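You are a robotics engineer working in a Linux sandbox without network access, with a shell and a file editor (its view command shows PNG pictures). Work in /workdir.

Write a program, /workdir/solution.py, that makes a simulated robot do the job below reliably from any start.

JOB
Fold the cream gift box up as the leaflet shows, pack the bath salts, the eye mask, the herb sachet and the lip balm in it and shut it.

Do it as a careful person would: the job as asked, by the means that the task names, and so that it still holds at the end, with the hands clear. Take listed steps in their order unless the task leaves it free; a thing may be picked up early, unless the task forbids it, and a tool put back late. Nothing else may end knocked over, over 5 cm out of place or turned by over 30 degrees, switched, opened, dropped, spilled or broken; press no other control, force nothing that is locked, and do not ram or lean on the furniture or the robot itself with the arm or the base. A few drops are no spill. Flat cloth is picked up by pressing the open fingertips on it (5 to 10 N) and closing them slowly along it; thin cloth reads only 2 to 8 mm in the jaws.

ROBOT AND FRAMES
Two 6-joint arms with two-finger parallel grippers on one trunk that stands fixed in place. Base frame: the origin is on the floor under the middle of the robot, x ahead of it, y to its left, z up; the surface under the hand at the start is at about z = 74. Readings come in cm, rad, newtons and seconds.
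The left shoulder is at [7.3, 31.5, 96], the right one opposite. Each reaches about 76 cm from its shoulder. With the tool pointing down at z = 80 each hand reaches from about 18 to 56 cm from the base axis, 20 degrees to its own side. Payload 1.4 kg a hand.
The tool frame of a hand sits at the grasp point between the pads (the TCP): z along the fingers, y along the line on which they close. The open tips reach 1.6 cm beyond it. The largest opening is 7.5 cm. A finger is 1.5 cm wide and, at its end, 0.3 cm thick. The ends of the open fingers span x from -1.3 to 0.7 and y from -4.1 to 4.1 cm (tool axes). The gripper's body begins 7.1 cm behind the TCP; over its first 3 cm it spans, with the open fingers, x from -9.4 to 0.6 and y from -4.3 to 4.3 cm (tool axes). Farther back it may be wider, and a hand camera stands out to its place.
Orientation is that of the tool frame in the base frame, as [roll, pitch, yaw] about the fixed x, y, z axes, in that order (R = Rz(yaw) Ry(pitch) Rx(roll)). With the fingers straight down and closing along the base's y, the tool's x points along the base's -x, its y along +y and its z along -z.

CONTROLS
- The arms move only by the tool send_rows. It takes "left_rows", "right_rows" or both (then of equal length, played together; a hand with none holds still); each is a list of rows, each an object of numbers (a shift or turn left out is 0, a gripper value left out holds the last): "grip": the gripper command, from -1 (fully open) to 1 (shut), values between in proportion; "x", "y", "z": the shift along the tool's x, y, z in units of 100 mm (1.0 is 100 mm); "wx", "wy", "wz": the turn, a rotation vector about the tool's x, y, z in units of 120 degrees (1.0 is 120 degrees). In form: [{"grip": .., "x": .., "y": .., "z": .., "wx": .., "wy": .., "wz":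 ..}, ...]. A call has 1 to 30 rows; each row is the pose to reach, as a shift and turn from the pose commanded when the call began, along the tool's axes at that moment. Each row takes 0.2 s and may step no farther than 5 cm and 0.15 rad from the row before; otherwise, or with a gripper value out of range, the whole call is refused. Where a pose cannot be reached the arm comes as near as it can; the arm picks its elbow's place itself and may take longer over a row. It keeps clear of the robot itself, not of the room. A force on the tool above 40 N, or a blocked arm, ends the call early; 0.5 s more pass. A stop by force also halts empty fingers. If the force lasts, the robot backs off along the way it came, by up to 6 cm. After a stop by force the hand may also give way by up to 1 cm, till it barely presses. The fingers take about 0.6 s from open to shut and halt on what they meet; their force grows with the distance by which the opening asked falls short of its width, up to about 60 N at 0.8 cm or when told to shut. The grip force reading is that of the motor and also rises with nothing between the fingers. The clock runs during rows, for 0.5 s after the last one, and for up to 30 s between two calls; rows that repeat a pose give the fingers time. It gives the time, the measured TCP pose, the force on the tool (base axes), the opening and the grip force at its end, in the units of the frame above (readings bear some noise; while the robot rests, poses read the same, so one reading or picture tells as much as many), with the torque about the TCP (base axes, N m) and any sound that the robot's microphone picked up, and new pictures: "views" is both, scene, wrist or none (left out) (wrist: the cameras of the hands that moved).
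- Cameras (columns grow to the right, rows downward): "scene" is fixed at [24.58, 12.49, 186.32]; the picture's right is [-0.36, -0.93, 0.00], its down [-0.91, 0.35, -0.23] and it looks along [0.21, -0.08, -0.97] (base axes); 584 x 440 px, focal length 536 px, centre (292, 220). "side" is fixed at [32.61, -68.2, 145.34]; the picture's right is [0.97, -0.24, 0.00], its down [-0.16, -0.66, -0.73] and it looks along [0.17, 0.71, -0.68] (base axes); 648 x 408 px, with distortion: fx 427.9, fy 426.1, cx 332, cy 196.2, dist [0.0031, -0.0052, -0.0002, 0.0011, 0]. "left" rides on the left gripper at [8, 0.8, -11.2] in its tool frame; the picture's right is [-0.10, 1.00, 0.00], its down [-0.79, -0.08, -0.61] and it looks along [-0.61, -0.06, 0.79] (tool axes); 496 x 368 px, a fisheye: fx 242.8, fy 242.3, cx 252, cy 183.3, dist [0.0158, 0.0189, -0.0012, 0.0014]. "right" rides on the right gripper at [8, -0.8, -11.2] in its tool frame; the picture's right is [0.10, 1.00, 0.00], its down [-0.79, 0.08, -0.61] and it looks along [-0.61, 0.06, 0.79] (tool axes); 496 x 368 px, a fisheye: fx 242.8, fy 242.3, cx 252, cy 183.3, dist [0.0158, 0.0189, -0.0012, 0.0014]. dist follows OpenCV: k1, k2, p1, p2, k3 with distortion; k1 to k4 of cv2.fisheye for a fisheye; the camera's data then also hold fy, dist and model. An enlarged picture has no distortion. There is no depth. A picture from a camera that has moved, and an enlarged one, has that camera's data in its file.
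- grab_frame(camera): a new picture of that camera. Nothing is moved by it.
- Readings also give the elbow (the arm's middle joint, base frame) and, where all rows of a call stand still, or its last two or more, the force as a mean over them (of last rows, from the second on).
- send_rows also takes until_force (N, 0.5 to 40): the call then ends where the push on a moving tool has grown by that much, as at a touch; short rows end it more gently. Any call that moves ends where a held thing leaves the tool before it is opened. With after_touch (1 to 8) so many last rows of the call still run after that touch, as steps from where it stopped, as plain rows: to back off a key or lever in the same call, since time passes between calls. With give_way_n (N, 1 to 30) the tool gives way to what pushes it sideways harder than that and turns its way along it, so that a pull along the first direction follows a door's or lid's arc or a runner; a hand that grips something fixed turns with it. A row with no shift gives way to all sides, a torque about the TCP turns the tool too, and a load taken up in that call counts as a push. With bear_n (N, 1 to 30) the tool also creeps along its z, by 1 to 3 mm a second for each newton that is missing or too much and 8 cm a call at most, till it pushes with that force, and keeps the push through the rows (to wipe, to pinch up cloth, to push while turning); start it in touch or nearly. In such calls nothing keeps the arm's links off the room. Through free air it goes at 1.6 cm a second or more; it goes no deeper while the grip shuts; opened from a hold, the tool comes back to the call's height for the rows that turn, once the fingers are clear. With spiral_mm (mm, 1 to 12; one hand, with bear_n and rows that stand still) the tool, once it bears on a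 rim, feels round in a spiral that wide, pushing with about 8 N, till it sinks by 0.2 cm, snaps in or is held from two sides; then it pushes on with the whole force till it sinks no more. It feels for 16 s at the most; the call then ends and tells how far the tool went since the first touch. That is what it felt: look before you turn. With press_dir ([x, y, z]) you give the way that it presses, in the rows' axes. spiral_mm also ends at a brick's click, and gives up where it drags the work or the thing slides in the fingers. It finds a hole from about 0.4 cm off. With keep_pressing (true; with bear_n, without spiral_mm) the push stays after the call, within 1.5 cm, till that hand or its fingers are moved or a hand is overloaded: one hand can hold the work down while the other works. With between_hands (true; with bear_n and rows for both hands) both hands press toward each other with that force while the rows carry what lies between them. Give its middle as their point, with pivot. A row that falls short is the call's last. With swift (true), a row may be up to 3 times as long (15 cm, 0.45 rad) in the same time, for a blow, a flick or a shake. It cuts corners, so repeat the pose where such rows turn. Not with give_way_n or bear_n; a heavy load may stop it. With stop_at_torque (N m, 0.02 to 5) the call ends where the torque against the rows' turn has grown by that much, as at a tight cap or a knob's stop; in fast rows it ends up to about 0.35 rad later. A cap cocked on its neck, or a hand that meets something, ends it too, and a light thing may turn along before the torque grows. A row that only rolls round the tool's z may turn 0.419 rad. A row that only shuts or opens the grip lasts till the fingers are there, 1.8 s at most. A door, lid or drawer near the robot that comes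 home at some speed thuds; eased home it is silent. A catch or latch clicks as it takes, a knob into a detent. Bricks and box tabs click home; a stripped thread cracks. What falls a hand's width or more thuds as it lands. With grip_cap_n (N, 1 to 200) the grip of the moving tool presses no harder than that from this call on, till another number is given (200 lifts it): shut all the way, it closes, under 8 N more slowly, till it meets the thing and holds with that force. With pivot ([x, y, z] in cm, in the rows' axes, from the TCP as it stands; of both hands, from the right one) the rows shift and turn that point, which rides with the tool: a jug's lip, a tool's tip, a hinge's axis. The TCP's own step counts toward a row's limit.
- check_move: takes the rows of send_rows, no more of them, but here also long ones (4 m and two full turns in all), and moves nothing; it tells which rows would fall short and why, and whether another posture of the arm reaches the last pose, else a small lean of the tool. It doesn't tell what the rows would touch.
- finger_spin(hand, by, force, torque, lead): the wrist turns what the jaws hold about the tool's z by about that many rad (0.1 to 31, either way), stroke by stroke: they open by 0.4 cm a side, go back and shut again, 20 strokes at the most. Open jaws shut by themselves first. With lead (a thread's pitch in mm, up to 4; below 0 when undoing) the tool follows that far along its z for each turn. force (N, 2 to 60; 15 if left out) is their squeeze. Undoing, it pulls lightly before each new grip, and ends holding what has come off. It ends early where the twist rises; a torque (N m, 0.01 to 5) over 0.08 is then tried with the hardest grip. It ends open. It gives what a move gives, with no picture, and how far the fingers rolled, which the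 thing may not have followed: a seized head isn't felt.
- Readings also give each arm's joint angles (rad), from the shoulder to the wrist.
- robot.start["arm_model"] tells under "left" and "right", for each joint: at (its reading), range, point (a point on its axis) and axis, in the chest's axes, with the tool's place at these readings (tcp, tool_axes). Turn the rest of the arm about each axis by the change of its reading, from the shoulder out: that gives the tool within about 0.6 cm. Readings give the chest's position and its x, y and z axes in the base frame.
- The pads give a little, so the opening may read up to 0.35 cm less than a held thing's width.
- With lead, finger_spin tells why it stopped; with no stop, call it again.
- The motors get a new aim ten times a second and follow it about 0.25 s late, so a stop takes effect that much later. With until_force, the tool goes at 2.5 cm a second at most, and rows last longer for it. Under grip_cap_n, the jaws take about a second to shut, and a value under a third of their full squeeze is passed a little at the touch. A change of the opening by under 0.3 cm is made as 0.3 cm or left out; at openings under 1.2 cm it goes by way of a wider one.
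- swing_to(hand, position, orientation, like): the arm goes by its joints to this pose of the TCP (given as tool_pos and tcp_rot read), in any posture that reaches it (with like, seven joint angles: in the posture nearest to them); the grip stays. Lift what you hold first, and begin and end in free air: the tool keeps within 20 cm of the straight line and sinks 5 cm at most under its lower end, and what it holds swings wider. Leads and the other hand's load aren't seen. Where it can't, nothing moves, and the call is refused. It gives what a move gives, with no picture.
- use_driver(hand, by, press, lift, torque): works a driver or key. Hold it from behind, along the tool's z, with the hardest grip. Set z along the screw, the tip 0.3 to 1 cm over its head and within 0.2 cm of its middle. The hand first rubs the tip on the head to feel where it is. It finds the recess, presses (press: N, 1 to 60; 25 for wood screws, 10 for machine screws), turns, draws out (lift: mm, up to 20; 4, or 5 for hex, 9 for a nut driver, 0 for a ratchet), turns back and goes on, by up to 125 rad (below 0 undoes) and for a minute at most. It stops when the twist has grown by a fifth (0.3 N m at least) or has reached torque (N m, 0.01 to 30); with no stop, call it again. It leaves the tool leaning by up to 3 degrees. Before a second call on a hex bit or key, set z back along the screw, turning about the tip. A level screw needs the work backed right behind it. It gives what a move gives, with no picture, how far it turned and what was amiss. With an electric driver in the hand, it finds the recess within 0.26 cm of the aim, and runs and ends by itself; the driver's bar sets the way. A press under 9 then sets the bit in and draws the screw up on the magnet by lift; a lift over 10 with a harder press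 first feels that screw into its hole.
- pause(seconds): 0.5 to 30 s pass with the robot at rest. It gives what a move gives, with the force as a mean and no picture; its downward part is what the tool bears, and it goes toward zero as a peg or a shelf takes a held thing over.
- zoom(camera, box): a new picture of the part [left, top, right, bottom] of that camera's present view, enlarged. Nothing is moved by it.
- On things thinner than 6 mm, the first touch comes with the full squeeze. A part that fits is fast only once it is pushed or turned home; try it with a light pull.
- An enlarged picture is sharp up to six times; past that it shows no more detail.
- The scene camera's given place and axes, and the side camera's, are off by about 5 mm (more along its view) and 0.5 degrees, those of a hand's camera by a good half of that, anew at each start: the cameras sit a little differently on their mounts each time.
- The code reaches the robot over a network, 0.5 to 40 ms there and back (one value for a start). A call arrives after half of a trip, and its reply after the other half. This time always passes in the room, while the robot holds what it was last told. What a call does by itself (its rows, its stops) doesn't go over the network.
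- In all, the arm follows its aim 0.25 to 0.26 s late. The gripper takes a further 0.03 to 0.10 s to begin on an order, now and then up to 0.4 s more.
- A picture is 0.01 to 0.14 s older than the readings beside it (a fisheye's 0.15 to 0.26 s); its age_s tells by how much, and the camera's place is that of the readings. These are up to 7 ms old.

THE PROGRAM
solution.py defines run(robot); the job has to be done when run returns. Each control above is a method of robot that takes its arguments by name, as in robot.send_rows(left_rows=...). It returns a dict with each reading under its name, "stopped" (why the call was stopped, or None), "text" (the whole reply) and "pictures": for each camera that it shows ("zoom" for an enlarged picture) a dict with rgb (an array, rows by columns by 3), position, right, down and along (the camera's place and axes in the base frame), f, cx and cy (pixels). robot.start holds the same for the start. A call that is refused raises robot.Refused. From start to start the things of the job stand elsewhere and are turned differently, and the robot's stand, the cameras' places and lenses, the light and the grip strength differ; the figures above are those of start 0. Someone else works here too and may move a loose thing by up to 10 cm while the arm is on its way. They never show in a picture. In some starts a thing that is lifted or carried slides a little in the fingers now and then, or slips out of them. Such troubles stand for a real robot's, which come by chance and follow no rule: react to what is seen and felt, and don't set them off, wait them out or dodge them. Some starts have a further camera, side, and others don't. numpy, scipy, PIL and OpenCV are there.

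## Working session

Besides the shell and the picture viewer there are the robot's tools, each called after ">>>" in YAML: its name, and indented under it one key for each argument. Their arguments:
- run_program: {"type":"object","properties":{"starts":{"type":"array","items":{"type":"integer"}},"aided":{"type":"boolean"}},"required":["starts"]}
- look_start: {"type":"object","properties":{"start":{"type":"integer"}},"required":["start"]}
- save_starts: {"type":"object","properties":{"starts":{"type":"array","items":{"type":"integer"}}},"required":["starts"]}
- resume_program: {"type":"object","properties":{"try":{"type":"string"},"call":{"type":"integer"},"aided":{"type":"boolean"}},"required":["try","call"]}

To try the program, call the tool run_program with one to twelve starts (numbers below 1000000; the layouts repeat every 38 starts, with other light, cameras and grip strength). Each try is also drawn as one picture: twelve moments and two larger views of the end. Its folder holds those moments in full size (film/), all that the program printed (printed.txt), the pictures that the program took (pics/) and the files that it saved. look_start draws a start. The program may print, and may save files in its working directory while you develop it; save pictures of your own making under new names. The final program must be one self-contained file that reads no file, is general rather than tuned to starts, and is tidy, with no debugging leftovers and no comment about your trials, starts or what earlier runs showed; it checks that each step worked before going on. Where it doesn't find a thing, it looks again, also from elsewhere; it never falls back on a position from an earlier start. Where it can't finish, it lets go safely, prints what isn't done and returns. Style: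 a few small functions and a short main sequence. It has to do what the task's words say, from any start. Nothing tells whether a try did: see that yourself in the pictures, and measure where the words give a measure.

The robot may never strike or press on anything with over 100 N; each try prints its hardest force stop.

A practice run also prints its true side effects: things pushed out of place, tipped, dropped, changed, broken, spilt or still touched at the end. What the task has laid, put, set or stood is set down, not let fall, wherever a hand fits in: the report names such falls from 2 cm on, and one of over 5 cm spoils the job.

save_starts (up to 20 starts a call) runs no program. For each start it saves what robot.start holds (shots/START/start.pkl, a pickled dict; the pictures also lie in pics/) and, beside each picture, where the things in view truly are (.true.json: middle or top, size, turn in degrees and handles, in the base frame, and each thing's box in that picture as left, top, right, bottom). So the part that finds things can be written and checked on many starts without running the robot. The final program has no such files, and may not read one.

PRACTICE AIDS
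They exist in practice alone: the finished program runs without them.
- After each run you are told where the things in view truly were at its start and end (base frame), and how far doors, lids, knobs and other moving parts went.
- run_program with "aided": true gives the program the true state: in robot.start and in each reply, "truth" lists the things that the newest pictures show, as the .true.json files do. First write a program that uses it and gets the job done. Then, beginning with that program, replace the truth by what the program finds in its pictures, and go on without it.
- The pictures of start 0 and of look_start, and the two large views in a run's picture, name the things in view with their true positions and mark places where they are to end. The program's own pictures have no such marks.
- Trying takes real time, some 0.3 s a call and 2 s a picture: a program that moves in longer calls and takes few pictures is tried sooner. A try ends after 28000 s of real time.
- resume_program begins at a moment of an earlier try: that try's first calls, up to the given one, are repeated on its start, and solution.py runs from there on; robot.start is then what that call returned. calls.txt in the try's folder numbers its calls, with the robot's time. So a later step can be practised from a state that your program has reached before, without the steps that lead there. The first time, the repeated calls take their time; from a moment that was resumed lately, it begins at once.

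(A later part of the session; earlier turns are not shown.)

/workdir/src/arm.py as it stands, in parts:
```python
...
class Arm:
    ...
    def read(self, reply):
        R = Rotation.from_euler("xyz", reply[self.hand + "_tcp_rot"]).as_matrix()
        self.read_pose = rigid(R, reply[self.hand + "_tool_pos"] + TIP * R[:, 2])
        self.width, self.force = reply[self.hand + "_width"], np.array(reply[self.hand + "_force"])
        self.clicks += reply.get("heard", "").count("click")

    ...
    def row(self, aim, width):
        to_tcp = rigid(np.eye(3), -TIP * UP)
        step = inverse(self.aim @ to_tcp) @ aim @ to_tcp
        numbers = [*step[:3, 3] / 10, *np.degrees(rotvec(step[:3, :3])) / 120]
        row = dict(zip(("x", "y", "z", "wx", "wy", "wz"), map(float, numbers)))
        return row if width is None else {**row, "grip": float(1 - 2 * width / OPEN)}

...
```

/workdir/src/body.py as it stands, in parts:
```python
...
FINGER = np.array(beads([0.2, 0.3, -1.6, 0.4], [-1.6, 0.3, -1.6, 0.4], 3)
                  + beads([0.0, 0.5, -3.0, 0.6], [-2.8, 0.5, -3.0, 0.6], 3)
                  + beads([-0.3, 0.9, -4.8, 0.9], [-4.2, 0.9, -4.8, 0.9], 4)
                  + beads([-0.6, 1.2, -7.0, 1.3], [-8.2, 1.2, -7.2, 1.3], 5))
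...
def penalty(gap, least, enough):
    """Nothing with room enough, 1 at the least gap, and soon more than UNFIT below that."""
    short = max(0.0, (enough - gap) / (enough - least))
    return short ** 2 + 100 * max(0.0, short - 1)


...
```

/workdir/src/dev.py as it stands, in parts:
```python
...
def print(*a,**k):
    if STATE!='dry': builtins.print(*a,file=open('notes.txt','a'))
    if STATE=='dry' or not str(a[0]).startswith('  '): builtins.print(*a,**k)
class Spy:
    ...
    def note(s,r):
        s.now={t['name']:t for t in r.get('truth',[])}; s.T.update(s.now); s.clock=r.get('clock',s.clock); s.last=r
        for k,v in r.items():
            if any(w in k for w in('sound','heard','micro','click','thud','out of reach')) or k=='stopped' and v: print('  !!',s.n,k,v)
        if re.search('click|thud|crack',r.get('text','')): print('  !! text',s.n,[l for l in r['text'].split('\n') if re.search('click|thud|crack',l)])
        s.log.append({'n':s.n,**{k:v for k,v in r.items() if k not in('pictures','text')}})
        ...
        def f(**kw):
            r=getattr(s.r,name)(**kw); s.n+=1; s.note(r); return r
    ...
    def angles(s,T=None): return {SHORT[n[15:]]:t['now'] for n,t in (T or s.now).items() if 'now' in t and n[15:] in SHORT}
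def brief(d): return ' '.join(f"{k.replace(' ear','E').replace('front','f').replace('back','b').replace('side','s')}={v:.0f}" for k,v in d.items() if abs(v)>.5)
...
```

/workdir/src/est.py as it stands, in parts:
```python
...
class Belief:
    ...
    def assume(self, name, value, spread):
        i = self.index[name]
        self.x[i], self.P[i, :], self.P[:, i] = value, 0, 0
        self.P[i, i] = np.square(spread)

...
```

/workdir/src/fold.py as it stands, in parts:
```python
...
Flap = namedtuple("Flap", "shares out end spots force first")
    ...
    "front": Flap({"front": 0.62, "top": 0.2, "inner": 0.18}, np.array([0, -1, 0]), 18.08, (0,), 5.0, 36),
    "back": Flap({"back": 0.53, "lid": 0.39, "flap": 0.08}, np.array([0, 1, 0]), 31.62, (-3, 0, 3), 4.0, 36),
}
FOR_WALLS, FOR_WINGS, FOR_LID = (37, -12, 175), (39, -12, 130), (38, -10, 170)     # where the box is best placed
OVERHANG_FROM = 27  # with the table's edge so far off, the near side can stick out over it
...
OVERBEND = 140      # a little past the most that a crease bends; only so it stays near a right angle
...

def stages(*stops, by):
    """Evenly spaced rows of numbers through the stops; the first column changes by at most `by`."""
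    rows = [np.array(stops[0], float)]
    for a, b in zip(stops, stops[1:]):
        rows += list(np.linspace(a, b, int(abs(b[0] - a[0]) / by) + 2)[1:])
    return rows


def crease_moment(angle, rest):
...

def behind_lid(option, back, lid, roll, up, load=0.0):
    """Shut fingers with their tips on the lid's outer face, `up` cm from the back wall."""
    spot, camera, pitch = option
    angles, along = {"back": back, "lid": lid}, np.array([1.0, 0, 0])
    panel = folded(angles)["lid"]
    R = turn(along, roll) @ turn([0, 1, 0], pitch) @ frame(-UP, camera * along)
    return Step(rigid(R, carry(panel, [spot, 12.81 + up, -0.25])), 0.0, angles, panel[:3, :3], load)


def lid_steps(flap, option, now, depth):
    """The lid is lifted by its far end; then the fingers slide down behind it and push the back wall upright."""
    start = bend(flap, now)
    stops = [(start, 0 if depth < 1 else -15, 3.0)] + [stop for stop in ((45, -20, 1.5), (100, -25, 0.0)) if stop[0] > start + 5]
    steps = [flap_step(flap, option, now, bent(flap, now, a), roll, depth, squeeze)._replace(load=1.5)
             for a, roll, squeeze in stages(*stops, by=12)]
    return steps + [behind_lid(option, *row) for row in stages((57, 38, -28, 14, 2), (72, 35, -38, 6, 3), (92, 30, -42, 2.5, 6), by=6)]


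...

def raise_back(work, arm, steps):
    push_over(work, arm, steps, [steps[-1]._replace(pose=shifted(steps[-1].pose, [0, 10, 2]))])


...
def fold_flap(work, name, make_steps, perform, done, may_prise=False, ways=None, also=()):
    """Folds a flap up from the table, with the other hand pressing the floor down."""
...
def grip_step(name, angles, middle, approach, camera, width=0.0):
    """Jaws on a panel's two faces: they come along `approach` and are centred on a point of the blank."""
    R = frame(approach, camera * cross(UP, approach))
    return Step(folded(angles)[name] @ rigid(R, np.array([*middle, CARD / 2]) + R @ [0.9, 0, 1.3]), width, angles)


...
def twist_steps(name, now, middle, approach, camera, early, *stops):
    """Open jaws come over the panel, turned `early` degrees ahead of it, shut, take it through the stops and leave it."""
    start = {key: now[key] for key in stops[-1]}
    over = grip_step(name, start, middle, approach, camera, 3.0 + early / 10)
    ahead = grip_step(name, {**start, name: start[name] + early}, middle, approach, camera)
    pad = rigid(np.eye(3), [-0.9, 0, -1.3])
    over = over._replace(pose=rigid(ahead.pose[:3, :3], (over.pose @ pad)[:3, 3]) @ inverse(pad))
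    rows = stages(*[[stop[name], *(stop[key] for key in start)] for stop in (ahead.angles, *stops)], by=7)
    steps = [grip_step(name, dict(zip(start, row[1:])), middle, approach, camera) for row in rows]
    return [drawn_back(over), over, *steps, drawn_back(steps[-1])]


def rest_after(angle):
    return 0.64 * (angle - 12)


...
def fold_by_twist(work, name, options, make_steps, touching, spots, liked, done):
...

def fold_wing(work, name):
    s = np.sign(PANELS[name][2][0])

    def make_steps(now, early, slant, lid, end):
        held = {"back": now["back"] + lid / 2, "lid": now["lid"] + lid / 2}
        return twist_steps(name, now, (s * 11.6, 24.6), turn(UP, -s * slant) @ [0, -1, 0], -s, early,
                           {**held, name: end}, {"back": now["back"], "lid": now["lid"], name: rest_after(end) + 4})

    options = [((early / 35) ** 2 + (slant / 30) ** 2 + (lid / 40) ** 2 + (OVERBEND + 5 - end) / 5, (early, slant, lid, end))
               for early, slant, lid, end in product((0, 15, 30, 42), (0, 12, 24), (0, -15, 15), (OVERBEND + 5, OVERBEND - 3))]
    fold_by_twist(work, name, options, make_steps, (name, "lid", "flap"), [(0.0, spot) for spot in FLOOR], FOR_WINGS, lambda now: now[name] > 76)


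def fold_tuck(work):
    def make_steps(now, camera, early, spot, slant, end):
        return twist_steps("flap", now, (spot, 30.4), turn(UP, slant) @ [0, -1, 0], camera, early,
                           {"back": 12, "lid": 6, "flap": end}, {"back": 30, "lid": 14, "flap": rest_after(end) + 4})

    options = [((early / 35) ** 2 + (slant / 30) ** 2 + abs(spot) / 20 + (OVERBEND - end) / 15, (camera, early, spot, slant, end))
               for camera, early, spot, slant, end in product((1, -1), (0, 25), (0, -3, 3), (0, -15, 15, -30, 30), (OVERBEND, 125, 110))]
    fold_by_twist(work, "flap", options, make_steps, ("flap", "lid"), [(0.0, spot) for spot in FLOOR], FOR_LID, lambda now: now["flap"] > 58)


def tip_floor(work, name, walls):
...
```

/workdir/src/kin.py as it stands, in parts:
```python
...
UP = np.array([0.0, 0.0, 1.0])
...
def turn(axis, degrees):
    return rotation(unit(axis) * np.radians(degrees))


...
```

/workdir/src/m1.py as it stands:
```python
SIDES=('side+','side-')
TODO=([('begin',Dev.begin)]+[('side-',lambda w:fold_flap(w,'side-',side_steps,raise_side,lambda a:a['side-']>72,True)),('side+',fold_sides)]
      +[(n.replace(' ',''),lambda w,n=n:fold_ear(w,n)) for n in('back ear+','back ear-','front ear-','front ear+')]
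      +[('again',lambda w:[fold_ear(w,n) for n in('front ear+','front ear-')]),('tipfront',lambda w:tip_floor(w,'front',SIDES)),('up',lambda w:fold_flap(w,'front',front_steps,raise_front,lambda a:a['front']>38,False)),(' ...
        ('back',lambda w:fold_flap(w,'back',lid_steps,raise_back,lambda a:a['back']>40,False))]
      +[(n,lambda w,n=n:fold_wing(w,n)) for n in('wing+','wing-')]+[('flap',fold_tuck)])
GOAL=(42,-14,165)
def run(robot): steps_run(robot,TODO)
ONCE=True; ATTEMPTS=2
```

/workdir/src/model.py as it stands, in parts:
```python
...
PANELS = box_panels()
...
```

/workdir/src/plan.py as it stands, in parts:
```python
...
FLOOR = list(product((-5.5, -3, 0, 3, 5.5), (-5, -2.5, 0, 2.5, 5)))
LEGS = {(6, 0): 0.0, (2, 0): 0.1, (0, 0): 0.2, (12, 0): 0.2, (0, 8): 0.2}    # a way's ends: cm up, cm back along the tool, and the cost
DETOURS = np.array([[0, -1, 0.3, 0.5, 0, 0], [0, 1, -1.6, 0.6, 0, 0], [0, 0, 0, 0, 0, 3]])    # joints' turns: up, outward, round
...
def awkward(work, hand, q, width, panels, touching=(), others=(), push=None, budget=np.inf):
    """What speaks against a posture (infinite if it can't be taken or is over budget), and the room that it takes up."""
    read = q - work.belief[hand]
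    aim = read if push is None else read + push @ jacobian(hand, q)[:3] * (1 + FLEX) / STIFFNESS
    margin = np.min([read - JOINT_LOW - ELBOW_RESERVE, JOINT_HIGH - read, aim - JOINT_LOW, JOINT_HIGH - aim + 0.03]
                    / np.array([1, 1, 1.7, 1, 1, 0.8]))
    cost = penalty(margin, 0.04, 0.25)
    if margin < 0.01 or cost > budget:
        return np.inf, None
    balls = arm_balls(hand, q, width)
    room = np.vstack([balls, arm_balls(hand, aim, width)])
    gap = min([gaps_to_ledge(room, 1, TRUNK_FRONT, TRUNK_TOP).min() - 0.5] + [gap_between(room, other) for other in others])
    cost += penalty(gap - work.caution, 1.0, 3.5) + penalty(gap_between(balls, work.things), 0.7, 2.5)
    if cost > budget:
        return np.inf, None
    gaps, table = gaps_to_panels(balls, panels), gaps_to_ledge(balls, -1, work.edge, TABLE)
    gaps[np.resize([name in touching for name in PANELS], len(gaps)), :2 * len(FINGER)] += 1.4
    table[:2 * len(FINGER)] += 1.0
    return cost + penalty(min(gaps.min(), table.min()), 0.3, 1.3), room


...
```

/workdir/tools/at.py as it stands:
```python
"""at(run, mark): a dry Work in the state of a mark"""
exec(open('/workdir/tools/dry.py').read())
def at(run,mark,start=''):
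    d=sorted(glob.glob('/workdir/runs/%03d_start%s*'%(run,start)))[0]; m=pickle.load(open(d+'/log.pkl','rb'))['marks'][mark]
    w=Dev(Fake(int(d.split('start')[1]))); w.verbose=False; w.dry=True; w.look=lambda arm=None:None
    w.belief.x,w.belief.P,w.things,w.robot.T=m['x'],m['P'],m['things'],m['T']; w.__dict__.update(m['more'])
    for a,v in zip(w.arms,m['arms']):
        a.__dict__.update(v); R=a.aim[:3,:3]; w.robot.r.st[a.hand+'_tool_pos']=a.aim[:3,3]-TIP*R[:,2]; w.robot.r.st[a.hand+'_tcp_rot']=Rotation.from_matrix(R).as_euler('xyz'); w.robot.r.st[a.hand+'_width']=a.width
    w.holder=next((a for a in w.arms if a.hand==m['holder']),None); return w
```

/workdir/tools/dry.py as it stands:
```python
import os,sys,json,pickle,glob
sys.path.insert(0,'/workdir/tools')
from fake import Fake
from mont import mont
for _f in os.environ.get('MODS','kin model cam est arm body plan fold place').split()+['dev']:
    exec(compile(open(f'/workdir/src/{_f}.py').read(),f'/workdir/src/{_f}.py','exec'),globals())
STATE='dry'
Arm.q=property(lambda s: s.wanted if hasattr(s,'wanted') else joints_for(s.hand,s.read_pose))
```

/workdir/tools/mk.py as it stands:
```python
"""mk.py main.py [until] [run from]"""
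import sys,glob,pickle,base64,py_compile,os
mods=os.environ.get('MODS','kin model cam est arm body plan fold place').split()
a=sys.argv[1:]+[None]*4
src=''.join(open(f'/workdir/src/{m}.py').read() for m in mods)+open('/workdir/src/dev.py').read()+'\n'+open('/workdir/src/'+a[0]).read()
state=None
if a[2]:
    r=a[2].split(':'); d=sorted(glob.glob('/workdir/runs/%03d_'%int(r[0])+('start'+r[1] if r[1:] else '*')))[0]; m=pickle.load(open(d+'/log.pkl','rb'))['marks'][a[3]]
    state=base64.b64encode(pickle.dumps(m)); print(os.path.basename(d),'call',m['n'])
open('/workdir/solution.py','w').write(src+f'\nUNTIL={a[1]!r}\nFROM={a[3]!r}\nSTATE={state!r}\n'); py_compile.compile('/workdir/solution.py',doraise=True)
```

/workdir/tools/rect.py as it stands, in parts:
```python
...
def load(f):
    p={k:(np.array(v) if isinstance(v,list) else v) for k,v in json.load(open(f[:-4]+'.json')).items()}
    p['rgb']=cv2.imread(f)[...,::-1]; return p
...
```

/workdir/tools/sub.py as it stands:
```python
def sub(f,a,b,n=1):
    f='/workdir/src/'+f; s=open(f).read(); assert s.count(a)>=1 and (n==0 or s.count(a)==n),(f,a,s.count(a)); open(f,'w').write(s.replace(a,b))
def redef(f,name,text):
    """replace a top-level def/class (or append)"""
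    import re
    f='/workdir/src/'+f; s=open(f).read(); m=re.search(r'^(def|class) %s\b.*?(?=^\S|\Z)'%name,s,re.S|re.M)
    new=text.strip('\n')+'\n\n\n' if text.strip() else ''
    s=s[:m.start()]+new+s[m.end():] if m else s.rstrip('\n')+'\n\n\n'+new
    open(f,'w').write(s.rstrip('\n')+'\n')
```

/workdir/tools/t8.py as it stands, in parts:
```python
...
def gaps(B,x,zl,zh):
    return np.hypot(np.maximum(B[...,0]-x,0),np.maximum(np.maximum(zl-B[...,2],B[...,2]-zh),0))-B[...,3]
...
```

```bash
cd /workdir && export OMP_NUM_THREADS=1 OPENBLAS_NUM_THREADS=1 && cp -r src old/src_c8 && cat > /tmp/e.py <<'E'
exec(open('tools/sub.py').read())
for n in('behind_lid','lid_steps','raise_back'): redef('fold.py',n,'')
sub('fold.py','''    "back": Flap({"back": 0.53, "lid": 0.39, "flap": 0.08}, np.array([0, 1, 0]), 31.62, (-3, 0, 3), 4.0, 36),\n''','')
redef('fold.py','stages','''
def stages(*stops, by):
    """Evenly spaced rows of numbers through the stops; none changes by more than `by` at a time."""
    rows = [np.array(stops[0], float)]
    for a, b in zip(stops, stops[1:]):
        rows += list(np.linspace(a, b, int(np.abs(np.subtract(b, a)).max() / by) + 2)[1:])
    return rows
''')
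sub('fold.py','''    rows = stages(*[[stop[name], *(stop[key] for key in start)] for stop in (ahead.angles, *stops)], by=7)
    steps = [grip_step(name, dict(zip(start, row[1:])), middle, approach, camera) for row in rows]''','''    rows = stages(*[[stop[key] for key in start] for stop in (ahead.angles, *stops)], by=7)
    steps = [grip_step(name, dict(zip(start, row)), middle, approach, camera) for row in rows]''')
redef('fold.py','fold_wing','''
def raise_back(work):
    """Pulls the back wall upright by the lid's far end."""
    def make_steps(now, camera, early, spot, slant, lid):
        return twist_steps("flap", now, (spot, 30.6), turn(UP, slant) @ [0, -1, 0], camera, early, {"back": 60, "lid": 10, "flap": 10},
                           {"back": 90, "lid": lid, "flap": 0}, {"back": 52, "lid": rest_after(lid), "flap": 10})

    options = [(((early - 30) / 25) ** 2 + (slant / 30) ** 2 + abs(spot) / 20 + (30 - lid) / 30, (camera, early, spot, slant, lid))
               for camera, early, spot, slant, lid in product((1, -1), (20, 30, 42), (0, -3, 3), (0, -15, 15, -30, 30), (30, 15))]
    fold_by_twist(work, "back", options, make_steps, ("flap", "lid"), ON_FLOOR, FOR_LID, lambda now: now["back"] > 40)


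def fold_wing(work, name):
    s = np.sign(PANELS[name][2][0])

    def make_steps(now, early, slant, end):
        held = {"back": now["back"], "lid": now["lid"]}
        return twist_steps(name, now, (s * 11.6, 25.1), turn(UP, -s * slant) @ [0, -1, 0], -s, early,
                           {**held, name: end}, {**held, name: rest_after(end) + 4})

    options = [((early / 35) ** 2 + (slant / 30) ** 2 + (OVERBEND - end) / 12, (early, slant, end))
               for early, slant, end in product((0, 15, 30, 42), (0, -12, 12, 24), (OVERBEND, 128))]
    fold_by_twist(work, name, options, make_steps, (name, "lid", "flap"), ON_FLOOR, FOR_LID, lambda now: now[name] > 66)
''')
redef('fold.py','fold_tuck','''
def fold_tuck(work):
    def make_steps(now, camera, early, spot, slant, back):
        return twist_steps("flap", now, (spot, 30.6), turn(UP, slant) @ [0, -1, 0], camera, early,
                           {"back": back, "lid": 0, "flap": OVERBEND}, {"back": back + 16, "lid": 12, "flap": rest_after(OVERBEND)})

    options = [((early / 35) ** 2 + (slant / 30) ** 2 + abs(spot) / 20 + (30 - back) / 12, (camera, early, spot, slant, back))
               for camera, early, spot, slant, back in product((1, -1), (0, 25), (0, -3, 3), (0, -15, 15, -30, 30), (30, 20, 10))]
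    fold_by_twist(work, "flap", options, make_steps, ("flap", "lid"), ON_FLOOR, FOR_LID, lambda now: now["flap"] > 66)
''')
sub('fold.py','FOR_WALLS, FOR_WINGS, FOR_LID = (37, -12, 175), (39, -12, 130), (38, -10, 170) ','FOR_WALLS, FOR_LID = (37, -12, 175), (38, -10, 165) ')
sub('plan.py','LEGS = {','ON_FLOOR = [(0.0, spot) for spot in FLOOR]\nLEGS = {')
sub('m1.py',"('back',lambda w:fold_flap(w,'back',lid_steps,raise_back,lambda a:a['back']>40,False))","('back',raise_back)")
E
python3 /tmp/e.py && cat > /tmp/a.py <<'E'
exec(open('tools/at.py').read())
w=at(72,'tipback'); print(brief(w.belief.angles), w.belief['box'])
_t=twist
def twist(work,arm,name,steps,down):
    _t(work,arm,name,steps,down)
    for k,v in steps[-1].angles.items(): work.belief.assume(k,v,1)
for f in(raise_back,lambda w:fold_wing(w,'wing+'),lambda w:fold_wing(w,'wing-'),fold_tuck):
    f(w); print(brief(w.belief.angles))
E
time timeout 500 python3 /tmp/a.py; python3 - <<'E'
import pickle
d=pickle.load(open('/workdir/runs/072_start37/log.pkl','rb'))
for t in d['log'][-1]['truth']: print(t)
E
```

```text
f=90 top=77 inner=102 b=12 s+=89 fE+=90 bE+=83 wing+=1 s-=88 fE-=90 bE-=81 [37.3  -8.   74.    3.05]
  plan 1.7 at [ 37.3   -8.   175.01] right (1, 30, -3, -15, 15) pin [ 3.  -2.5] [-0.01 -0.37  0.93] [-0.7 -0.6 -0.3] 2.8s
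f=90 top=77 inner=102 b=52 lid=2 flap=10 s+=89 fE+=90 bE+=83 wing+=1 s-=88 fE-=90 bE-=81
  plan 3.2 at [ 37.3   -8.   175.01] right (42, 24, 128) pin stay 0.2s
f=90 top=77 inner=102 b=52 lid=2 flap=10 s+=89 fE+=90 bE+=83 wing+=78 s-=88 fE-=90 bE-=81
  plan 2.5 at [ 38.   -10.   165.01] right (15, 12, 128) pin [ 3.  -2.5] [-0.05 -0.2   0.98] [-0.3 -0.9 -0.2] 0.1s
  slid True [ 38.   -10.    74.   165.01] [ 38.   -10.    74.   165.01]
  plan 2.5 at [ 38.   -10.   165.01] right (15, 12, 128) pin [ 0.  -2.5] [-0.05 -0.2   0.98] [-0.3 -0.9 -0.2] 0.1s
f=90 top=77 inner=102 b=52 lid=2 flap=10 s+=89 fE+=90 bE+=83 wing+=78 s-=88 fE-=90 bE-=81 wing-=78
  plan 2.5 at [ 38.   -10.   165.01] right (1, 0, 0, -15, 20) pin [ 3.  -2.5] [ 0.28 -0.43  0.86] [-0.3 -0.9 -0.4] 3.3s
f=90 top=77 inner=102 b=36 lid=12 flap=82 s+=89 fE+=90 bE+=83 wing+=78 s-=88 fE-=90 bE-=81 wing-=78
{'name': 'cream gift box', 'centre': [37.3, -7.9, 74.1], 'size': [17.3, 15.8, 0.3], 'yaw': 175.0, 'tilt': 0, 'foot_top_z': [74.0, 74.3]}
{'name': 'bath salts', 'centre': [38.8, 39.3, 76.2], 'size': [6.6, 4.4, 2.0], 'yaw': -179.0, 'tilt': 0, 'foot_top_z': [75.2, 77.2]}
{'name': 'cream gift box inside', 'top': [37.3, -8.1, 74.3], 'size': [14.6, 12.1], 'yaw': 175.0}
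{'name': 'eye mask', 'centre': [38.2, 31.7, 76.1], 'size': [7.0, 4.2, 1.8], 'yaw': 176.0, 'tilt': 0, 'foot_top_z': [75.2, 77.0]}
{'name': 'herb sachet', 'centre': [37.7, 16.5, 76.1], 'size': [6.4, 4.4, 1.8], 'yaw': 175.0, 'tilt': 0, 'foot_top_z': [75.2, 77.0]}
{'name': 'lip balm', 'centre': [38.3, 24.1, 76.2], 'size': [6.2, 3.0, 2.0], 'yaw': -178.0, 'tilt': 0, 'foot_top_z': [75.2, 77.2]}
{'name': 'cream gift box lid', 'centre': [35.9, -22.7, 83.2], 'moves': 'turns', 'axis': [-1.0, 0.09, 0.0], 'pivot': [36.2, -20.2, 76.2], 'now': 45.9, 'shut_open': [90.0, 0.0]}
{'name': 'cream gift box inner wall', 'centre': [37.9, -0.8, 76.8], 'handles': [[37.9, -0.8, 75.2]], 'moves': 'turns', 'axis': [1.0, -0.09, 0.0], 'pivot': [37.9, -0.7, 79.2], 'now': 101.6, 'shut_open': [90.0, 0.0]}
{'name': 'cream gift box left front ear', 'centre': [43.7, -0.9, 76.7], 'handles': [[41.4, -0.7, 75.8]], 'moves': 'turns', 'axis': [0.03, 0.0, 1.0], 'pivot': [46.6, -1.2, 76.7], 'now': 89.9, 'shut_open': [90.0, 0.0]}
{'name': 'cream gift box front wall', 'centre': [38.0, 0.0, 76.6], 'moves': 'turns', 'axis': [1.0, -0.09, 0.0], 'pivot': [38.0, -0.1, 74.1], 'now': 89.6, 'shut_open': [90.0, 0.0]}
{'name': 'cream gift box wall top', 'centre': [38.0, -0.4, 79.1], 'moves': 'turns', 'axis': [1.0, -0.09, 0.0], 'pivot': [38.0, 0.0, 79.1], 'now': 77.4, 'shut_open': [90.0, 0.0]}
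{'name': 'cream gift box lid flap', 'centre': [35.7, -25.7, 92.1], 'handles': [[35.6, -26.1, 93.3]], 'moves': 'turns', 'axis': [-1.0, 0.09, 0.0], 'pivot': [35.7, -25.1, 90.2], 'now': 1.4, 'shut_open': [90.0, 0.0]}
{'name': 'cream gift box left side', 'centre': [46.0, -8.7, 76.6], 'moves': 'turns', 'axis': [-0.09, -1.0, 0.0], 'pivot': [45.9, -8.7, 74.1], 'now': 88.5, 'shut_open': [90.0, 0.0]}
{'name': 'cream gift box right front ear', 'centre': [32.2, 0.1, 76.7], 'handles': [[34.5, -0.1, 76.3]], 'moves': 'turns', 'axis': [0.02, 0.0, -1.0], 'pivot': [29.3, 0.4, 76.7], 'now': 89.6, 'shut_open': [90.0, 0.0]}
{'name': 'cream gift box left lid wing', 'centre': [46.0, -23.7, 83.5], 'handles': [[47.4, -24.2, 84.6]], 'moves': 'turns', 'axis': [-0.03, -0.33, 0.94], 'pivot': [44.1, -23.4, 83.2], 'now': 0.3, 'shut_open': [90.0, 0.0]}
{'name': 'cream gift box right lid wing', 'centre': [25.9, -21.8, 83.5], 'handles': [[24.5, -22.0, 84.6]], 'moves': 'turns', 'axis': [0.03, 0.33, -0.94], 'pivot': [27.8, -21.9, 83.2], 'now': 1.2, 'shut_open': [90.0, 0.0]}
real	0m7.816s
user	0m7.693s
sys	0m0.083s
```

```bash
cd /workdir && export OMP_NUM_THREADS=1 OPENBLAS_NUM_THREADS=1 && cat > /tmp/e.py <<'E'
exec(open('tools/sub.py').read())
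sub('plan.py','''    gaps[np.resize([name in touching for name in PANELS], len(gaps)), :2 * len(FINGER)] += 1.4
    table[:2 * len(FINGER)] += 1.0
    return cost + penalty(min(gaps.min(), table.min()), 0.3, 1.3), room''','''    fingers = np.arange(len(balls)) < 2 * len(FINGER)
    gaps[np.resize([name in touching for name in PANELS], len(gaps))] += 0.7 + 0.7 * fingers
    return cost + penalty(min(gaps.min(), (table + fingers).min()), 0.3, 1.3), room''')
sub('dev.py','''        for k,v in r.items():
            if any(w in k''','''        if 'cream gift box lid' in s.now and 'cream gift box back wall' not in s.now and 'cream gift box back wall' in s.T:
            b=s.T['cream gift box']; p=turn(UP,-b['yaw'])@(np.array(s.now['cream gift box lid']['pivot'])-b['centre']); s.T['cream gift box back wall']=dict(s.T['cream gift box back wall'],now=np.degrees(np.arctan2(p[2]-.05,p[1]-7.91)))
        for k,v in r.items():
            if any(w in k''')
E
python3 /tmp/e.py; python3 /tmp/a.py; python3 - <<'E'
import json,glob
for s in range(38):
    out=[]
    for f in sorted(glob.glob(f'/workdir/shots/{s}/pics/*.true.json')):
        for t in json.load(open(f))['things']:
            if 'cream' not in t['name'] and t['name'] not in('bath salts','eye mask','lip balm','herb sachet'): out.append((f.split('_')[-1][:5],t['name'],t.get('centre'),t.get('size'),t.get('yaw')))
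    print(s,out)
E
python3 tools/mk.py m1.py flap 72 tipback
```

```text
f=90 top=77 inner=102 b=12 s+=89 fE+=90 bE+=83 wing+=1 s-=88 fE-=90 bE-=81 [37.3  -8.   74.    3.05]
  plan 1.7 at [ 37.3   -8.   175.01] right (1, 30, -3, -15, 15) pin [ 3.  -2.5] [-0.01 -0.37  0.93] [-0.7 -0.6 -0.3] 2.9s
f=90 top=77 inner=102 b=52 lid=2 flap=10 s+=89 fE+=90 bE+=83 wing+=1 s-=88 fE-=90 bE-=81
  plan 2.3 at [ 37.3   -8.   175.01] right (42, 24, 140) pin stay 0.2s
f=90 top=77 inner=102 b=52 lid=2 flap=10 s+=89 fE+=90 bE+=83 wing+=86 s-=88 fE-=90 bE-=81
  plan 2.5 at [ 38.   -10.   165.01] right (15, 12, 128) pin [ 3.  -2.5] [-0.05 -0.2   0.98] [-0.3 -0.9 -0.2] 0.1s
  slid True [ 38.   -10.    74.   165.01] [ 38.   -10.    74.   165.01]
  plan 2.5 at [ 38.   -10.   165.01] right (15, 12, 128) pin [ 0.  -2.5] [-0.05 -0.2   0.98] [-0.3 -0.9 -0.2] 0.1s
f=90 top=77 inner=102 b=52 lid=2 flap=10 s+=89 fE+=90 bE+=83 wing+=86 s-=88 fE-=90 bE-=81 wing-=78
  plan 2.5 at [ 38.   -10.   165.01] right (1, 0, 0, -15, 20) pin [ 3.  -2.5] [ 0.28 -0.43  0.86] [-0.3 -0.9 -0.4] 3.4s
f=90 top=77 inner=102 b=36 lid=12 flap=82 s+=89 fE+=90 bE+=83 wing+=86 s-=88 fE-=90 bE-=81 wing-=78
0 []
1 [('left.', 'gift board', [50.7, 24.3, 74.6], [13.0, 30.0, 1.2], -99.0), ('right', 'gift board', [50.7, 24.3, 74.6], [13.0, 30.0, 1.2], -99.0), ('scene', 'gift board', [50.7, 24.3, 74.6], [13.0, 30.0, 1.2], -99.0), ('side.', 'gift board', [50.7, 24.3, 74.6], [13.0, 30.0, 1.2], -99.0)]
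2 []
3 []
4 [('left.', 'gift board', [61.6, 31.2, 74.6], [13.0, 30.0, 1.2], -57.0), ('right', 'gift board', [61.6, 31.2, 74.6], [13.0, 30.0, 1.2], -57.0), ('scene', 'gift board', [61.6, 31.2, 74.6], [13.0, 30.0, 1.2], -57.0), ('side.', 'gift board', [61.6, 31.2, 74.6], [13.0, 30.0, 1.2], -57.0)]
5 []
6 [('left.', 'gift board', [42.6, 14.5, 74.6], [13.0, 30.0, 1.2], 97.0), ('right', 'gift board', [42.6, 14.5, 74.6], [13.0, 30.0, 1.2], 97.0), ('scene', 'gift board', [42.6, 14.5, 74.6], [13.0, 30.0, 1.2], 97.0), ('side.', 'gift board', [42.6, 14.5, 74.6], [13.0, 30.0, 1.2], 97.0)]
7 []
8 []
9 [('left.', 'gift board', [50.5, 21.7, 74.6], [13.0, 30.0, 1.2], -179.0), ('right', 'gift board', [50.5, 21.7, 74.6], [13.0, 30.0, 1.2], -179.0), ('scene', 'gift board', [50.5, 21.7, 74.6], [13.0, 30.0, 1.2], -179.0), ('side.', 'gift board', [50.5, 21.7, 74.6], [13.0, 30.0, 1.2], -179.0)]
10 [('left.', 'gift board', [50.6, 11.4, 74.6], [13.0, 30.0, 1.2], 42.0), ('right', 'gift board', [50.6, 11.4, 74.6], [13.0, 30.0, 1.2], 42.0), ('scene', 'gift board', [50.6, 11.4, 74.6], [13.0, 30.0, 1.2], 42.0), ('side.', 'gift board', [50.6, 11.4, 74.6], [13.0, 30.0, 1.2], 42.0)]
11 [('left.', 'gift board', [34.6, 27.7, 74.6], [13.0, 30.0, 1.2], -177.0), ('right', 'gift board', [34.6, 27.7, 74.6], [13.0, 30.0, 1.2], -177.0), ('scene', 'gift board', [34.6, 27.7, 74.6], [13.0, 30.0, 1.2], -177.0), ('side.', 'gift board', [34.6, 27.7, 74.6], [13.0, 30.0, 1.2], -177.0)]
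12 [('left.', 'gift board', [48.6, 15.4, 74.6], [13.0, 30.0, 1.2], -79.0), ('right', 'gift board', [48.6, 15.4, 74.6], [13.0, 30.0, 1.2], -79.0), ('scene', 'gift board', [48.6, 15.4, 74.6], [13.0, 30.0, 1.2], -79.0), ('side.', 'gift board', [48.6, 15.4, 74.6], [13.0, 30.0, 1.2], -79.0)]
13 []
14 []
15 [('left.', 'gift board', [54.7, 28.4, 74.6], [13.0, 30.0, 1.2], -66.0), ('right', 'gift board', [54.7, 28.4, 74.6], [13.0, 30.0, 1.2], -66.0), ('scene', 'gift board', [54.7, 28.4, 74.6], [13.0, 30.0, 1.2], -66.0), ('side.', 'gift board', [54.7, 28.4, 74.6], [13.0, 30.0, 1.2], -66.0)]
16 []
17 [('left.', 'gift board', [46.9, 16.7, 74.6], [13.0, 30.0, 1.2], -101.0), ('right', 'gift board', [46.9, 16.7, 74.6], [13.0, 30.0, 1.2], -101.0), ('scene', 'gift board', [46.9, 16.7, 74.6], [13.0, 30.0, 1.2], -101.0), ('side.', 'gift board', [46.9, 16.7, 74.6], [13.0, 30.0, 1.2], -101.0)]
18 []
19 [('left.', 'gift board', [48.4, 26.5, 74.6], [13.0, 30.0, 1.2], -176.0), ('right', 'gift board', [48.4, 26.5, 74.6], [13.0, 30.0, 1.2], -176.0), ('scene', 'gift board', [48.4, 26.5, 74.6], [13.0, 30.0, 1.2], -176.0), ('side.', 'gift board', [48.4, 26.5, 74.6], [13.0, 30.0, 1.2], -176.0)]
20 []
21 []
22 [('left.', 'gift board', [43.8, 31.8, 74.6], [13.0, 30.0, 1.2], 38.0), ('right', 'gift board', [43.8, 31.8, 74.6], [13.0, 30.0, 1.2], 38.0), ('scene', 'gift board', [43.8, 31.8, 74.6], [13.0, 30.0, 1.2], 38.0), ('side.', 'gift board', [43.8, 31.8, 74.6], [13.0, 30.0, 1.2], 38.0)]
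23 []
24 []
25 [('left.', 'gift board', [36.4, 18.4, 74.6], [13.0, 30.0, 1.2], 61.0), ('right', 'gift board', [36.4, 18.4, 74.6], [13.0, 30.0, 1.2], 61.0), ('scene', 'gift board', [36.4, 18.4, 74.6], [13.0, 30.0, 1.2], 61.0), ('side.', 'gift board', [36.4, 18.4, 74.6], [13.0, 30.0, 1.2], 61.0)]
26 [('left.', 'gift board', [52.7, 16.3, 74.6], [13.0, 30.0, 1.2], 41.0), ('right', 'gift board', [52.7, 16.3, 74.6], [13.0, 30.0, 1.2], 41.0), ('scene', 'gift board', [52.7, 16.3, 74.6], [13.0, 30.0, 1.2], 41.0), ('side.', 'gift board', [52.7, 16.3, 74.6], [13.0, 30.0, 1.2], 41.0)]
27 [('left.', 'gift board', [35.1, 18.1, 74.6], [13.0, 30.0, 1.2], -167.0), ('right', 'gift board', [35.1, 18.1, 74.6], [13.0, 30.0, 1.2], -167.0), ('scene', 'gift board', [35.1, 18.1, 74.6], [13.0, 30.0, 1.2], -167.0), ('side.', 'gift board', [35.1, 18.1, 74.6], [13.0, 30.0, 1.2], -167.0)]
28 [('left.', 'gift board', [46.3, 31.0, 74.6], [13.0, 30.0, 1.2], -23.0), ('right', 'gift board', [46.3, 31.0, 74.6], [13.0, 30.0, 1.2], -23.0), ('scene', 'gift board', [46.3, 31.0, 74.6], [13.0, 30.0, 1.2], -23.0), ('side.', 'gift board', [46.3, 31.0, 74.6], [13.0, 30.0, 1.2], -23.0)]
29 [('left.', 'gift board', [45.4, 14.0, 74.6], [13.0, 30.0, 1.2], -91.0), ('right', 'gift board', [45.4, 14.0, 74.6], [13.0, 30.0, 1.2], -91.0), ('scene', 'gift board', [45.4, 14.0, 74.6], [13.0, 30.0, 1.2], -91.0), ('side.', 'gift board', [45.4, 14.0, 74.6], [13.0, 30.0, 1.2], -91.0)]
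30 [('left.', 'gift board', [45.8, 27.9, 74.6], [13.0, 30.0, 1.2], 43.0), ('right', 'gift board', [45.8, 27.9, 74.6], [13.0, 30.0, 1.2], 43.0), ('scene', 'gift board', [45.8, 27.9, 74.6], [13.0, 30.0, 1.2], 43.0), ('side.', 'gift board', [45.8, 27.9, 74.6], [13.0, 30.0, 1.2], 43.0)]
31 []
32 [('left.', 'gift board', [49.6, 28.4, 74.6], [13.0, 30.0, 1.2], -149.0), ('right', 'gift board', [49.6, 28.4, 74.6], [13.0, 30.0, 1.2], -149.0), ('scene', 'gift board', [49.6, 28.4, 74.6], [13.0, 30.0, 1.2], -149.0), ('side.', 'gift board', [49.6, 28.4, 74.6], [13.0, 30.0, 1.2], -149.0)]
33 [('left.', 'gift board', [52.8, 24.3, 74.6], [13.0, 30.0, 1.2], 66.0), ('right', 'gift board', [52.8, 24.3, 74.6], [13.0, 30.0, 1.2], 66.0), ('scene', 'gift board', [52.8, 24.3, 74.6], [13.0, 30.0, 1.2], 66.0), ('side.', 'gift board', [52.8, 24.3, 74.6], [13.0, 30.0, 1.2], 66.0)]
34 [('left.', 'gift board', [46.0, 19.0, 74.6], [13.0, 30.0, 1.2], 135.0), ('right', 'gift board', [46.0, 19.0, 74.6], [13.0, 30.0, 1.2], 135.0), ('scene', 'gift board', [46.0, 19.0, 74.6], [13.0, 30.0, 1.2], 135.0), ('side.', 'gift board', [46.0, 19.0, 74.6], [13.0, 30.0, 1.2], 135.0)]
35 [('left.', 'gift board', [42.1, 22.7, 74.6], [13.0, 30.0, 1.2], -135.0), ('right', 'gift board', [42.1, 22.7, 74.6], [13.0, 30.0, 1.2], -135.0), ('scene', 'gift board', [42.1, 22.7, 74.6], [13.0, 30.0, 1.2], -135.0), ('side.', 'gift board', [42.1, 22.7, 74.6], [13.0, 30.0, 1.2], -135.0)]
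36 [('left.', 'gift board', [56.4, 27.9, 74.6], [13.0, 30.0, 1.2], 32.0), ('right', 'gift board', [56.4, 27.9, 74.6], [13.0, 30.0, 1.2], 32.0), ('scene', 'gift board', [56.4, 27.9, 74.6], [13.0, 30.0, 1.2], 32.0), ('side.', 'gift board', [56.4, 27.9, 74.6], [13.0, 30.0, 1.2], 32.0)]
37 [('left.', 'gift board', [38.4, 27.9, 74.6], [13.0, 30.0, 1.2], 178.0), ('right', 'gift board', [38.4, 27.9, 74.6], [13.0, 30.0, 1.2], 178.0), ('scene', 'gift board', [38.4, 27.9, 74.6], [13.0, 30.0, 1.2], 178.0), ('side.', 'gift board', [38.4, 27.9, 74.6], [13.0, 30.0, 1.2], 178.0)]
072_start37 call 399
```

>>> resume_program:
  try: "072_start37"
  call: 399
  aided: true

```text
start 37: the program ran to its end; ended at 939 s after 120 calls; force stops 0; side effects: gift box is still touched; picture: runs/073_start37/film.png
truly, at the start (base frame, cm): cream gift box middle [34.3, -6.1, 74.1], turned 176.0 degrees; bath salts middle [38.8, 39.3, 76.2], turned -179.0 degrees; cream gift box inside top [34.3, -6.3, 74.3], turned 176.0 degrees; eye mask middle [38.2, 31.7, 76.1], turned 176.0 degrees; herb sachet middle [37.7, 16.5, 76.1], turned 175.0 degrees; lip balm middle [38.3, 24.1, 76.2], turned -178.0 degrees; gift board middle [38.4, 27.9, 74.6], turned 178.0 degrees; cream gift box right side middle [23.3, -5.3, 74.1], turned to 0.0 degrees (shut 90.0, open 0.0); cream gift box right front ear middle [24.0, 5.1, 74.1], turned to -0.0 degrees (shut 90.0, open 0.0); cream gift box front wall middle [35.1, 4.2, 74.1], turned to -0.0 degrees (shut 90.0, open 0.0); cream gift box right back ear middle [22.5, -15.6, 74.1], turned to 0.0 degrees (shut 90.0, open 0.0); cream gift box wall top middle [35.3, 7.0, 74.1], turned to -0.0 degrees (shut 90.0, open 0.0);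 cream gift box back wall middle [33.6, -16.5, 74.1], turned to -0.0 degrees (shut 90.0, open 0.0); cream gift box inner wall middle [35.5, 9.7, 74.1], turned to 0.0 degrees (shut 90.0, open 0.0); cream gift box left side middle [45.4, -6.9, 74.1], turned to 0.0 degrees (shut 90.0, open 0.0); cream gift box left front ear middle [46.2, 3.6, 74.1], turned to -0.0 degrees (shut 90.0, open 0.0)
truly, at the end (base frame, cm): cream gift box middle [40.8, -1.6, 74.1], turned 165.0 degrees; bath salts middle [38.8, 39.3, 76.2], turned -179.0 degrees; cream gift box inside top [40.7, -1.7, 74.3], turned 165.0 degrees; eye mask middle [38.2, 31.7, 76.1], turned 176.0 degrees; herb sachet middle [37.7, 16.5, 76.1], turned 175.0 degrees; lip balm middle [38.3, 24.1, 76.2], turned -178.0 degrees; cream gift box inner wall middle [42.6, 5.4, 76.8], turned to 101.6 degrees (shut 90.0, open 0.0); cream gift box front wall middle [42.8, 6.1, 76.6], turned to 89.6 degrees (shut 90.0, open 0.0); cream gift box wall top middle [42.7, 5.8, 79.1], turned to 77.4 degrees (shut 90.0, open 0.0); cream gift box left side middle [49.2, -3.8, 76.6], turned to 88.4 degrees (shut 90.0, open 0.0); cream gift box lid flap middle [34.3, -26.2, 84.0], turned to 80.9 degrees (shut 90.0, open 0.0); cream gift box right front ear middle [37.1, 7.3, 76.7], turned to 89.6 degrees (shut 90.0, open 0.0); cream gift box left back ear middle [44.5, -10.8, 76.7], turned to 81.4 degrees (shut 90.0, open 0.0); cream gift box right side middle [32.4, 0.7, 76.6], turned to 88.6 degrees (shut 90.0, open 0.0); cream gift box lid middle [35.9, -20.1, 79.1], turned to -0.2 degrees (shut 90.0, open 0.0); cream gift box right lid wing middle [27.7, -17.5, 80.9], turned to 76.7 degrees (shut 90.0, open 0.0)
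truly, parts that move: cream gift box right side turns from 90 (shut) to 0 (open) degrees: 0 at the start, 0 to 89 on the way, 88.6 at the end; cream gift box right front ear turns from 90 (shut) to 0 (open) degrees: -0 at the start, -0 to 89.6 on the way, 89.6 at the end; cream gift box front wall turns from 90 (shut) to 0 (open) degrees: -0 at the start, -0 to 89.6 on the way, 89.6 at the end; cream gift box right back ear turns from 90 (shut) to 0 (open) degrees: 0 at the start, 0 to 90 on the way, 84 at the end; cream gift box wall top turns from 90 (shut) to 0 (open) degrees: -0 at the start, -0 to 80.6 on the way, 77.4 at the end; cream gift box back wall turns from 90 (shut) to 0 (open) degrees: -0 at the start, -0 to 90.5 on the way, 37.3 at the end; cream gift box inner wall turns from 90 (shut) to 0 (open) degrees: 0 at the start, 0 to 101.6 on the way, 101.6 at the end; cream gift box left side turns from 90 (shut) to 0 (open) degrees: 0 at the start, 0 to 88.9 on the way, 88.4 at the end
== back call 439 t=789 real 99 box [37.5, -8.2, 74.1] 176.0 0 s+=89 fE+=90 f=90 bE+=85 top=77 b=42 inner=102 s-=88 fE-=90 flap=13 wing+=1 bE-=85
== wing+ call 484 t=871 real 178 box [40.8, -1.5, 74.1] 165.0 0 s+=89 fE+=90 f=90 bE+=84 top=77 b=37 inner=102 s-=88 fE-=90 flap=13 wing+=77 bE-=84
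== wing- call 497 t=898 real 218 box [40.8, -1.5, 74.1] 165.0 0 s+=89 fE+=90 f=90 bE+=84 top=77 b=37 inner=102 s-=88 fE-=90 flap=12 wing+=77 lid=-1 wing-=73 bE-=84
== flap call 519 t=939 real 259 box [40.8, -1.6, 74.1] 165.0 0 s+=89 fE+=90 f=90 bE+=84 top=77 b=24 inner=102 s-=88 fE-=90 flap=81 wing+=77 wing-=73 bE-=81
```

```bash
cd /workdir && cat runs/073_start37/notes.txt; ls runs/073_start37/pics | tail -30
```

```text
  plan 1.7 at [ 37.3   -8.   175.01] right (1, 30, -3, -15, 15) pin [ 3.  -2.5] [-0.01 -0.37  0.93] [-0.7 -0.6 -0.3] 2.8s
  aim 0.85 [-0.19  0.06  0.27]
   412 12>nan -0>2 30>28 [-2.25 28.13  5.49] lack [-0.22  0.2  -0.38] F [0. 0. 0.]
   413 90>90 15>12 0>4 [-2.58  4.46 21.11] lack [ 0.11 -0.77 -0.31] F [0. 0. 0.]
   414 90>90 15>12 0>4 [-2.58  4.46 21.11] lack [ 0.11 -0.77 -0.31] F [0. 0. 0.]
  plan 1.7 at [ 37.4   -8.1  175.01] right (1, 30, 0, -15, 15) pin [-3.  0.] [ 0.2  -0.47  0.86] [ 0.9 -0.3 -0.4] 2.9s
  aim 0.78 [-0.08  0.03 -0.08]
   432 40>40 1>2 40>38 [ 0.7  22.94 14.88] lack [-0.17  0.13 -0.4 ] F [0. 0. 0.]
   433 90>90 15>11 0>6 [ 0.62  4.67 21.27] lack [-0.09 -0.98 -0.48] F [0. 0. 0.]
   434 90>90 15>11 0>6 [ 0.62  4.67 21.27] lack [-0.09 -0.98 -0.48] F [0. 0. 0.]
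== back call 439 t=789 real 99 box [37.5, -8.2, 74.1] 176.0 0 s+=89 fE+=90 f=90 bE+=85 top=77 b=42 inner=102 s-=88 fE-=90 flap=13 wing+=1 bE-=85
  plan 10.7 at [ 41.    -6.   165.01] right (42, 24, 140) pin [-0.  -2.5] [-0.05 -0.2   0.98] [-0.3 -0.9 -0.2] 0.1s
  plan 3.4 at [ 41.    -2.   165.01] right (42, 12, 140) pin [-0.  -2.5] [-0.05 -0.2   0.98] [-0.3 -0.9 -0.2] 0.2s
  aim 0.68 [ 0.12  0.11 -0.21]
  slid True [ 41.    -2.    74.   165.01] [ 40.7   -2.2   74.   164.01]
  plan 10.7 at [ 41.    -6.   165.01] right (42, 24, 140) pin [-0.  -2.5] [-0.05 -0.2   0.98] [-0.3 -0.9 -0.2] 0.1s
  plan 3.4 at [ 41.    -2.   165.01] right (42, 12, 140) pin [-0.  -2.5] [-0.05 -0.2   0.98] [-0.3 -0.9 -0.2] 0.1s
  aim 0.77 [0.1  0.23 0.19]
  slid True [ 41.    -2.    74.   165.01] [ 40.8   -1.6   74.   165.01]
  plan 6.5 at [ 40.8   -1.6  165.01] right (42, 12, 140) pin [-3.  -2.5] [-0.05 -0.2   0.98] [-0.3 -0.9 -0.2] 0.2s
  aim 0.38 [-0.22 -0.07  0.26]
  !! 475 right hand out of reach, approached as far as the arm can row 4 (row 4: the arm would meet the robot's body; short by 1.0 cm and 0.0 rad)
   477 39>nan -0>4 43>40 [10.   19.85 11.1 ] lack [-0.16 -0.3   0.28] F [0. 0. 0.]
   478 39>nan -0>1 140>133 [ 6.15 19.83 11.37] lack [ 0.32 -0.22 -0.06] F [0. 0. 0.]
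   479 39>nan -0>1 140>133 [ 6.15 19.83 11.37] lack [ 0.32 -0.22 -0.06] F [0. 0. 0.]
== wing+ call 484 t=871 real 178 box [40.8, -1.5, 74.1] 165.0 0 s+=89 fE+=90 f=90 bE+=84 top=77 b=37 inner=102 s-=88 fE-=90 flap=13 wing+=77 bE-=84
  plan 0.4 at [ 40.8   -1.5  165.01] right (0, 12, 128) pin stay 0.2s
  aim 0.49 [ 0.04  0.13 -0.25]
   489 37>nan -0>-0 0>0 [-10.4   20.79   9.79] lack [-0.05  0.05 -0.04] F [0. 0. 0.]
   491 37>nan -0>-2 128>127 [-7.07 19.73 11.25] lack [ 0.25  0.06 -0.08] F [0. 0. 0.]
   492 37>nan -0>-2 128>127 [-7.07 19.73 11.25] lack [ 0.25  0.06 -0.08] F [0. 0. 0.]
== wing- call 497 t=898 real 218 box [40.8, -1.5, 74.1] 165.0 0 s+=89 fE+=90 f=90 bE+=84 top=77 b=37 inner=102 s-=88 fE-=90 flap=12 wing+=77 lid=-1 wing-=73 bE-=84
  plan 2.7 at [ 40.8   -1.5  165.01] right (1, 0, 0, -15, 10) pin [-3.  -2.5] [ 0.31 -0.2   0.93] [ 0.9  0.2 -0.3] 3.2s
  aim 0.62 [ 0.01 -0.11  0.13]
   512 37>nan -1>-1 12>12 [ 0.63 24.83 12.54] lack [-0.1   0.06  0.25] F [0. 0. 0.]
   513 10>nan 0>-1 140>140 [ 0.78 26.5   4.76] lack [-0.25 -0.51 -0.43] F [0. 0. 0.]
   514 10>nan 0>-1 140>140 [ 0.78 26.5   4.76] lack [-0.25 -0.51 -0.43] F [0. 0. 0.]
== flap call 519 t=939 real 259 box [40.8, -1.6, 74.1] 165.0 0 s+=89 fE+=90 f=90 bE+=84 top=77 b=24 inner=102 s-=88 fE-=90 flap=81 wing+=77 wing-=73 bE-=81
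499_left.json
499_left.png
507_left.json
507_left.png
508_zoom.json
508_zoom.png
511_right.json
511_right.png
518_right.json
518_right.png
519_zoom.json
519_zoom.png
527_right.json
527_right.png
540_right.json
540_right.png
541_zoom.json
541_zoom.png
543_right.json
543_right.png
554_right.json
554_right.png
555_zoom.json
555_zoom.png
564_right.json
564_right.png
576_right.json
576_right.png
577_zoom.json
577_zoom.png
```

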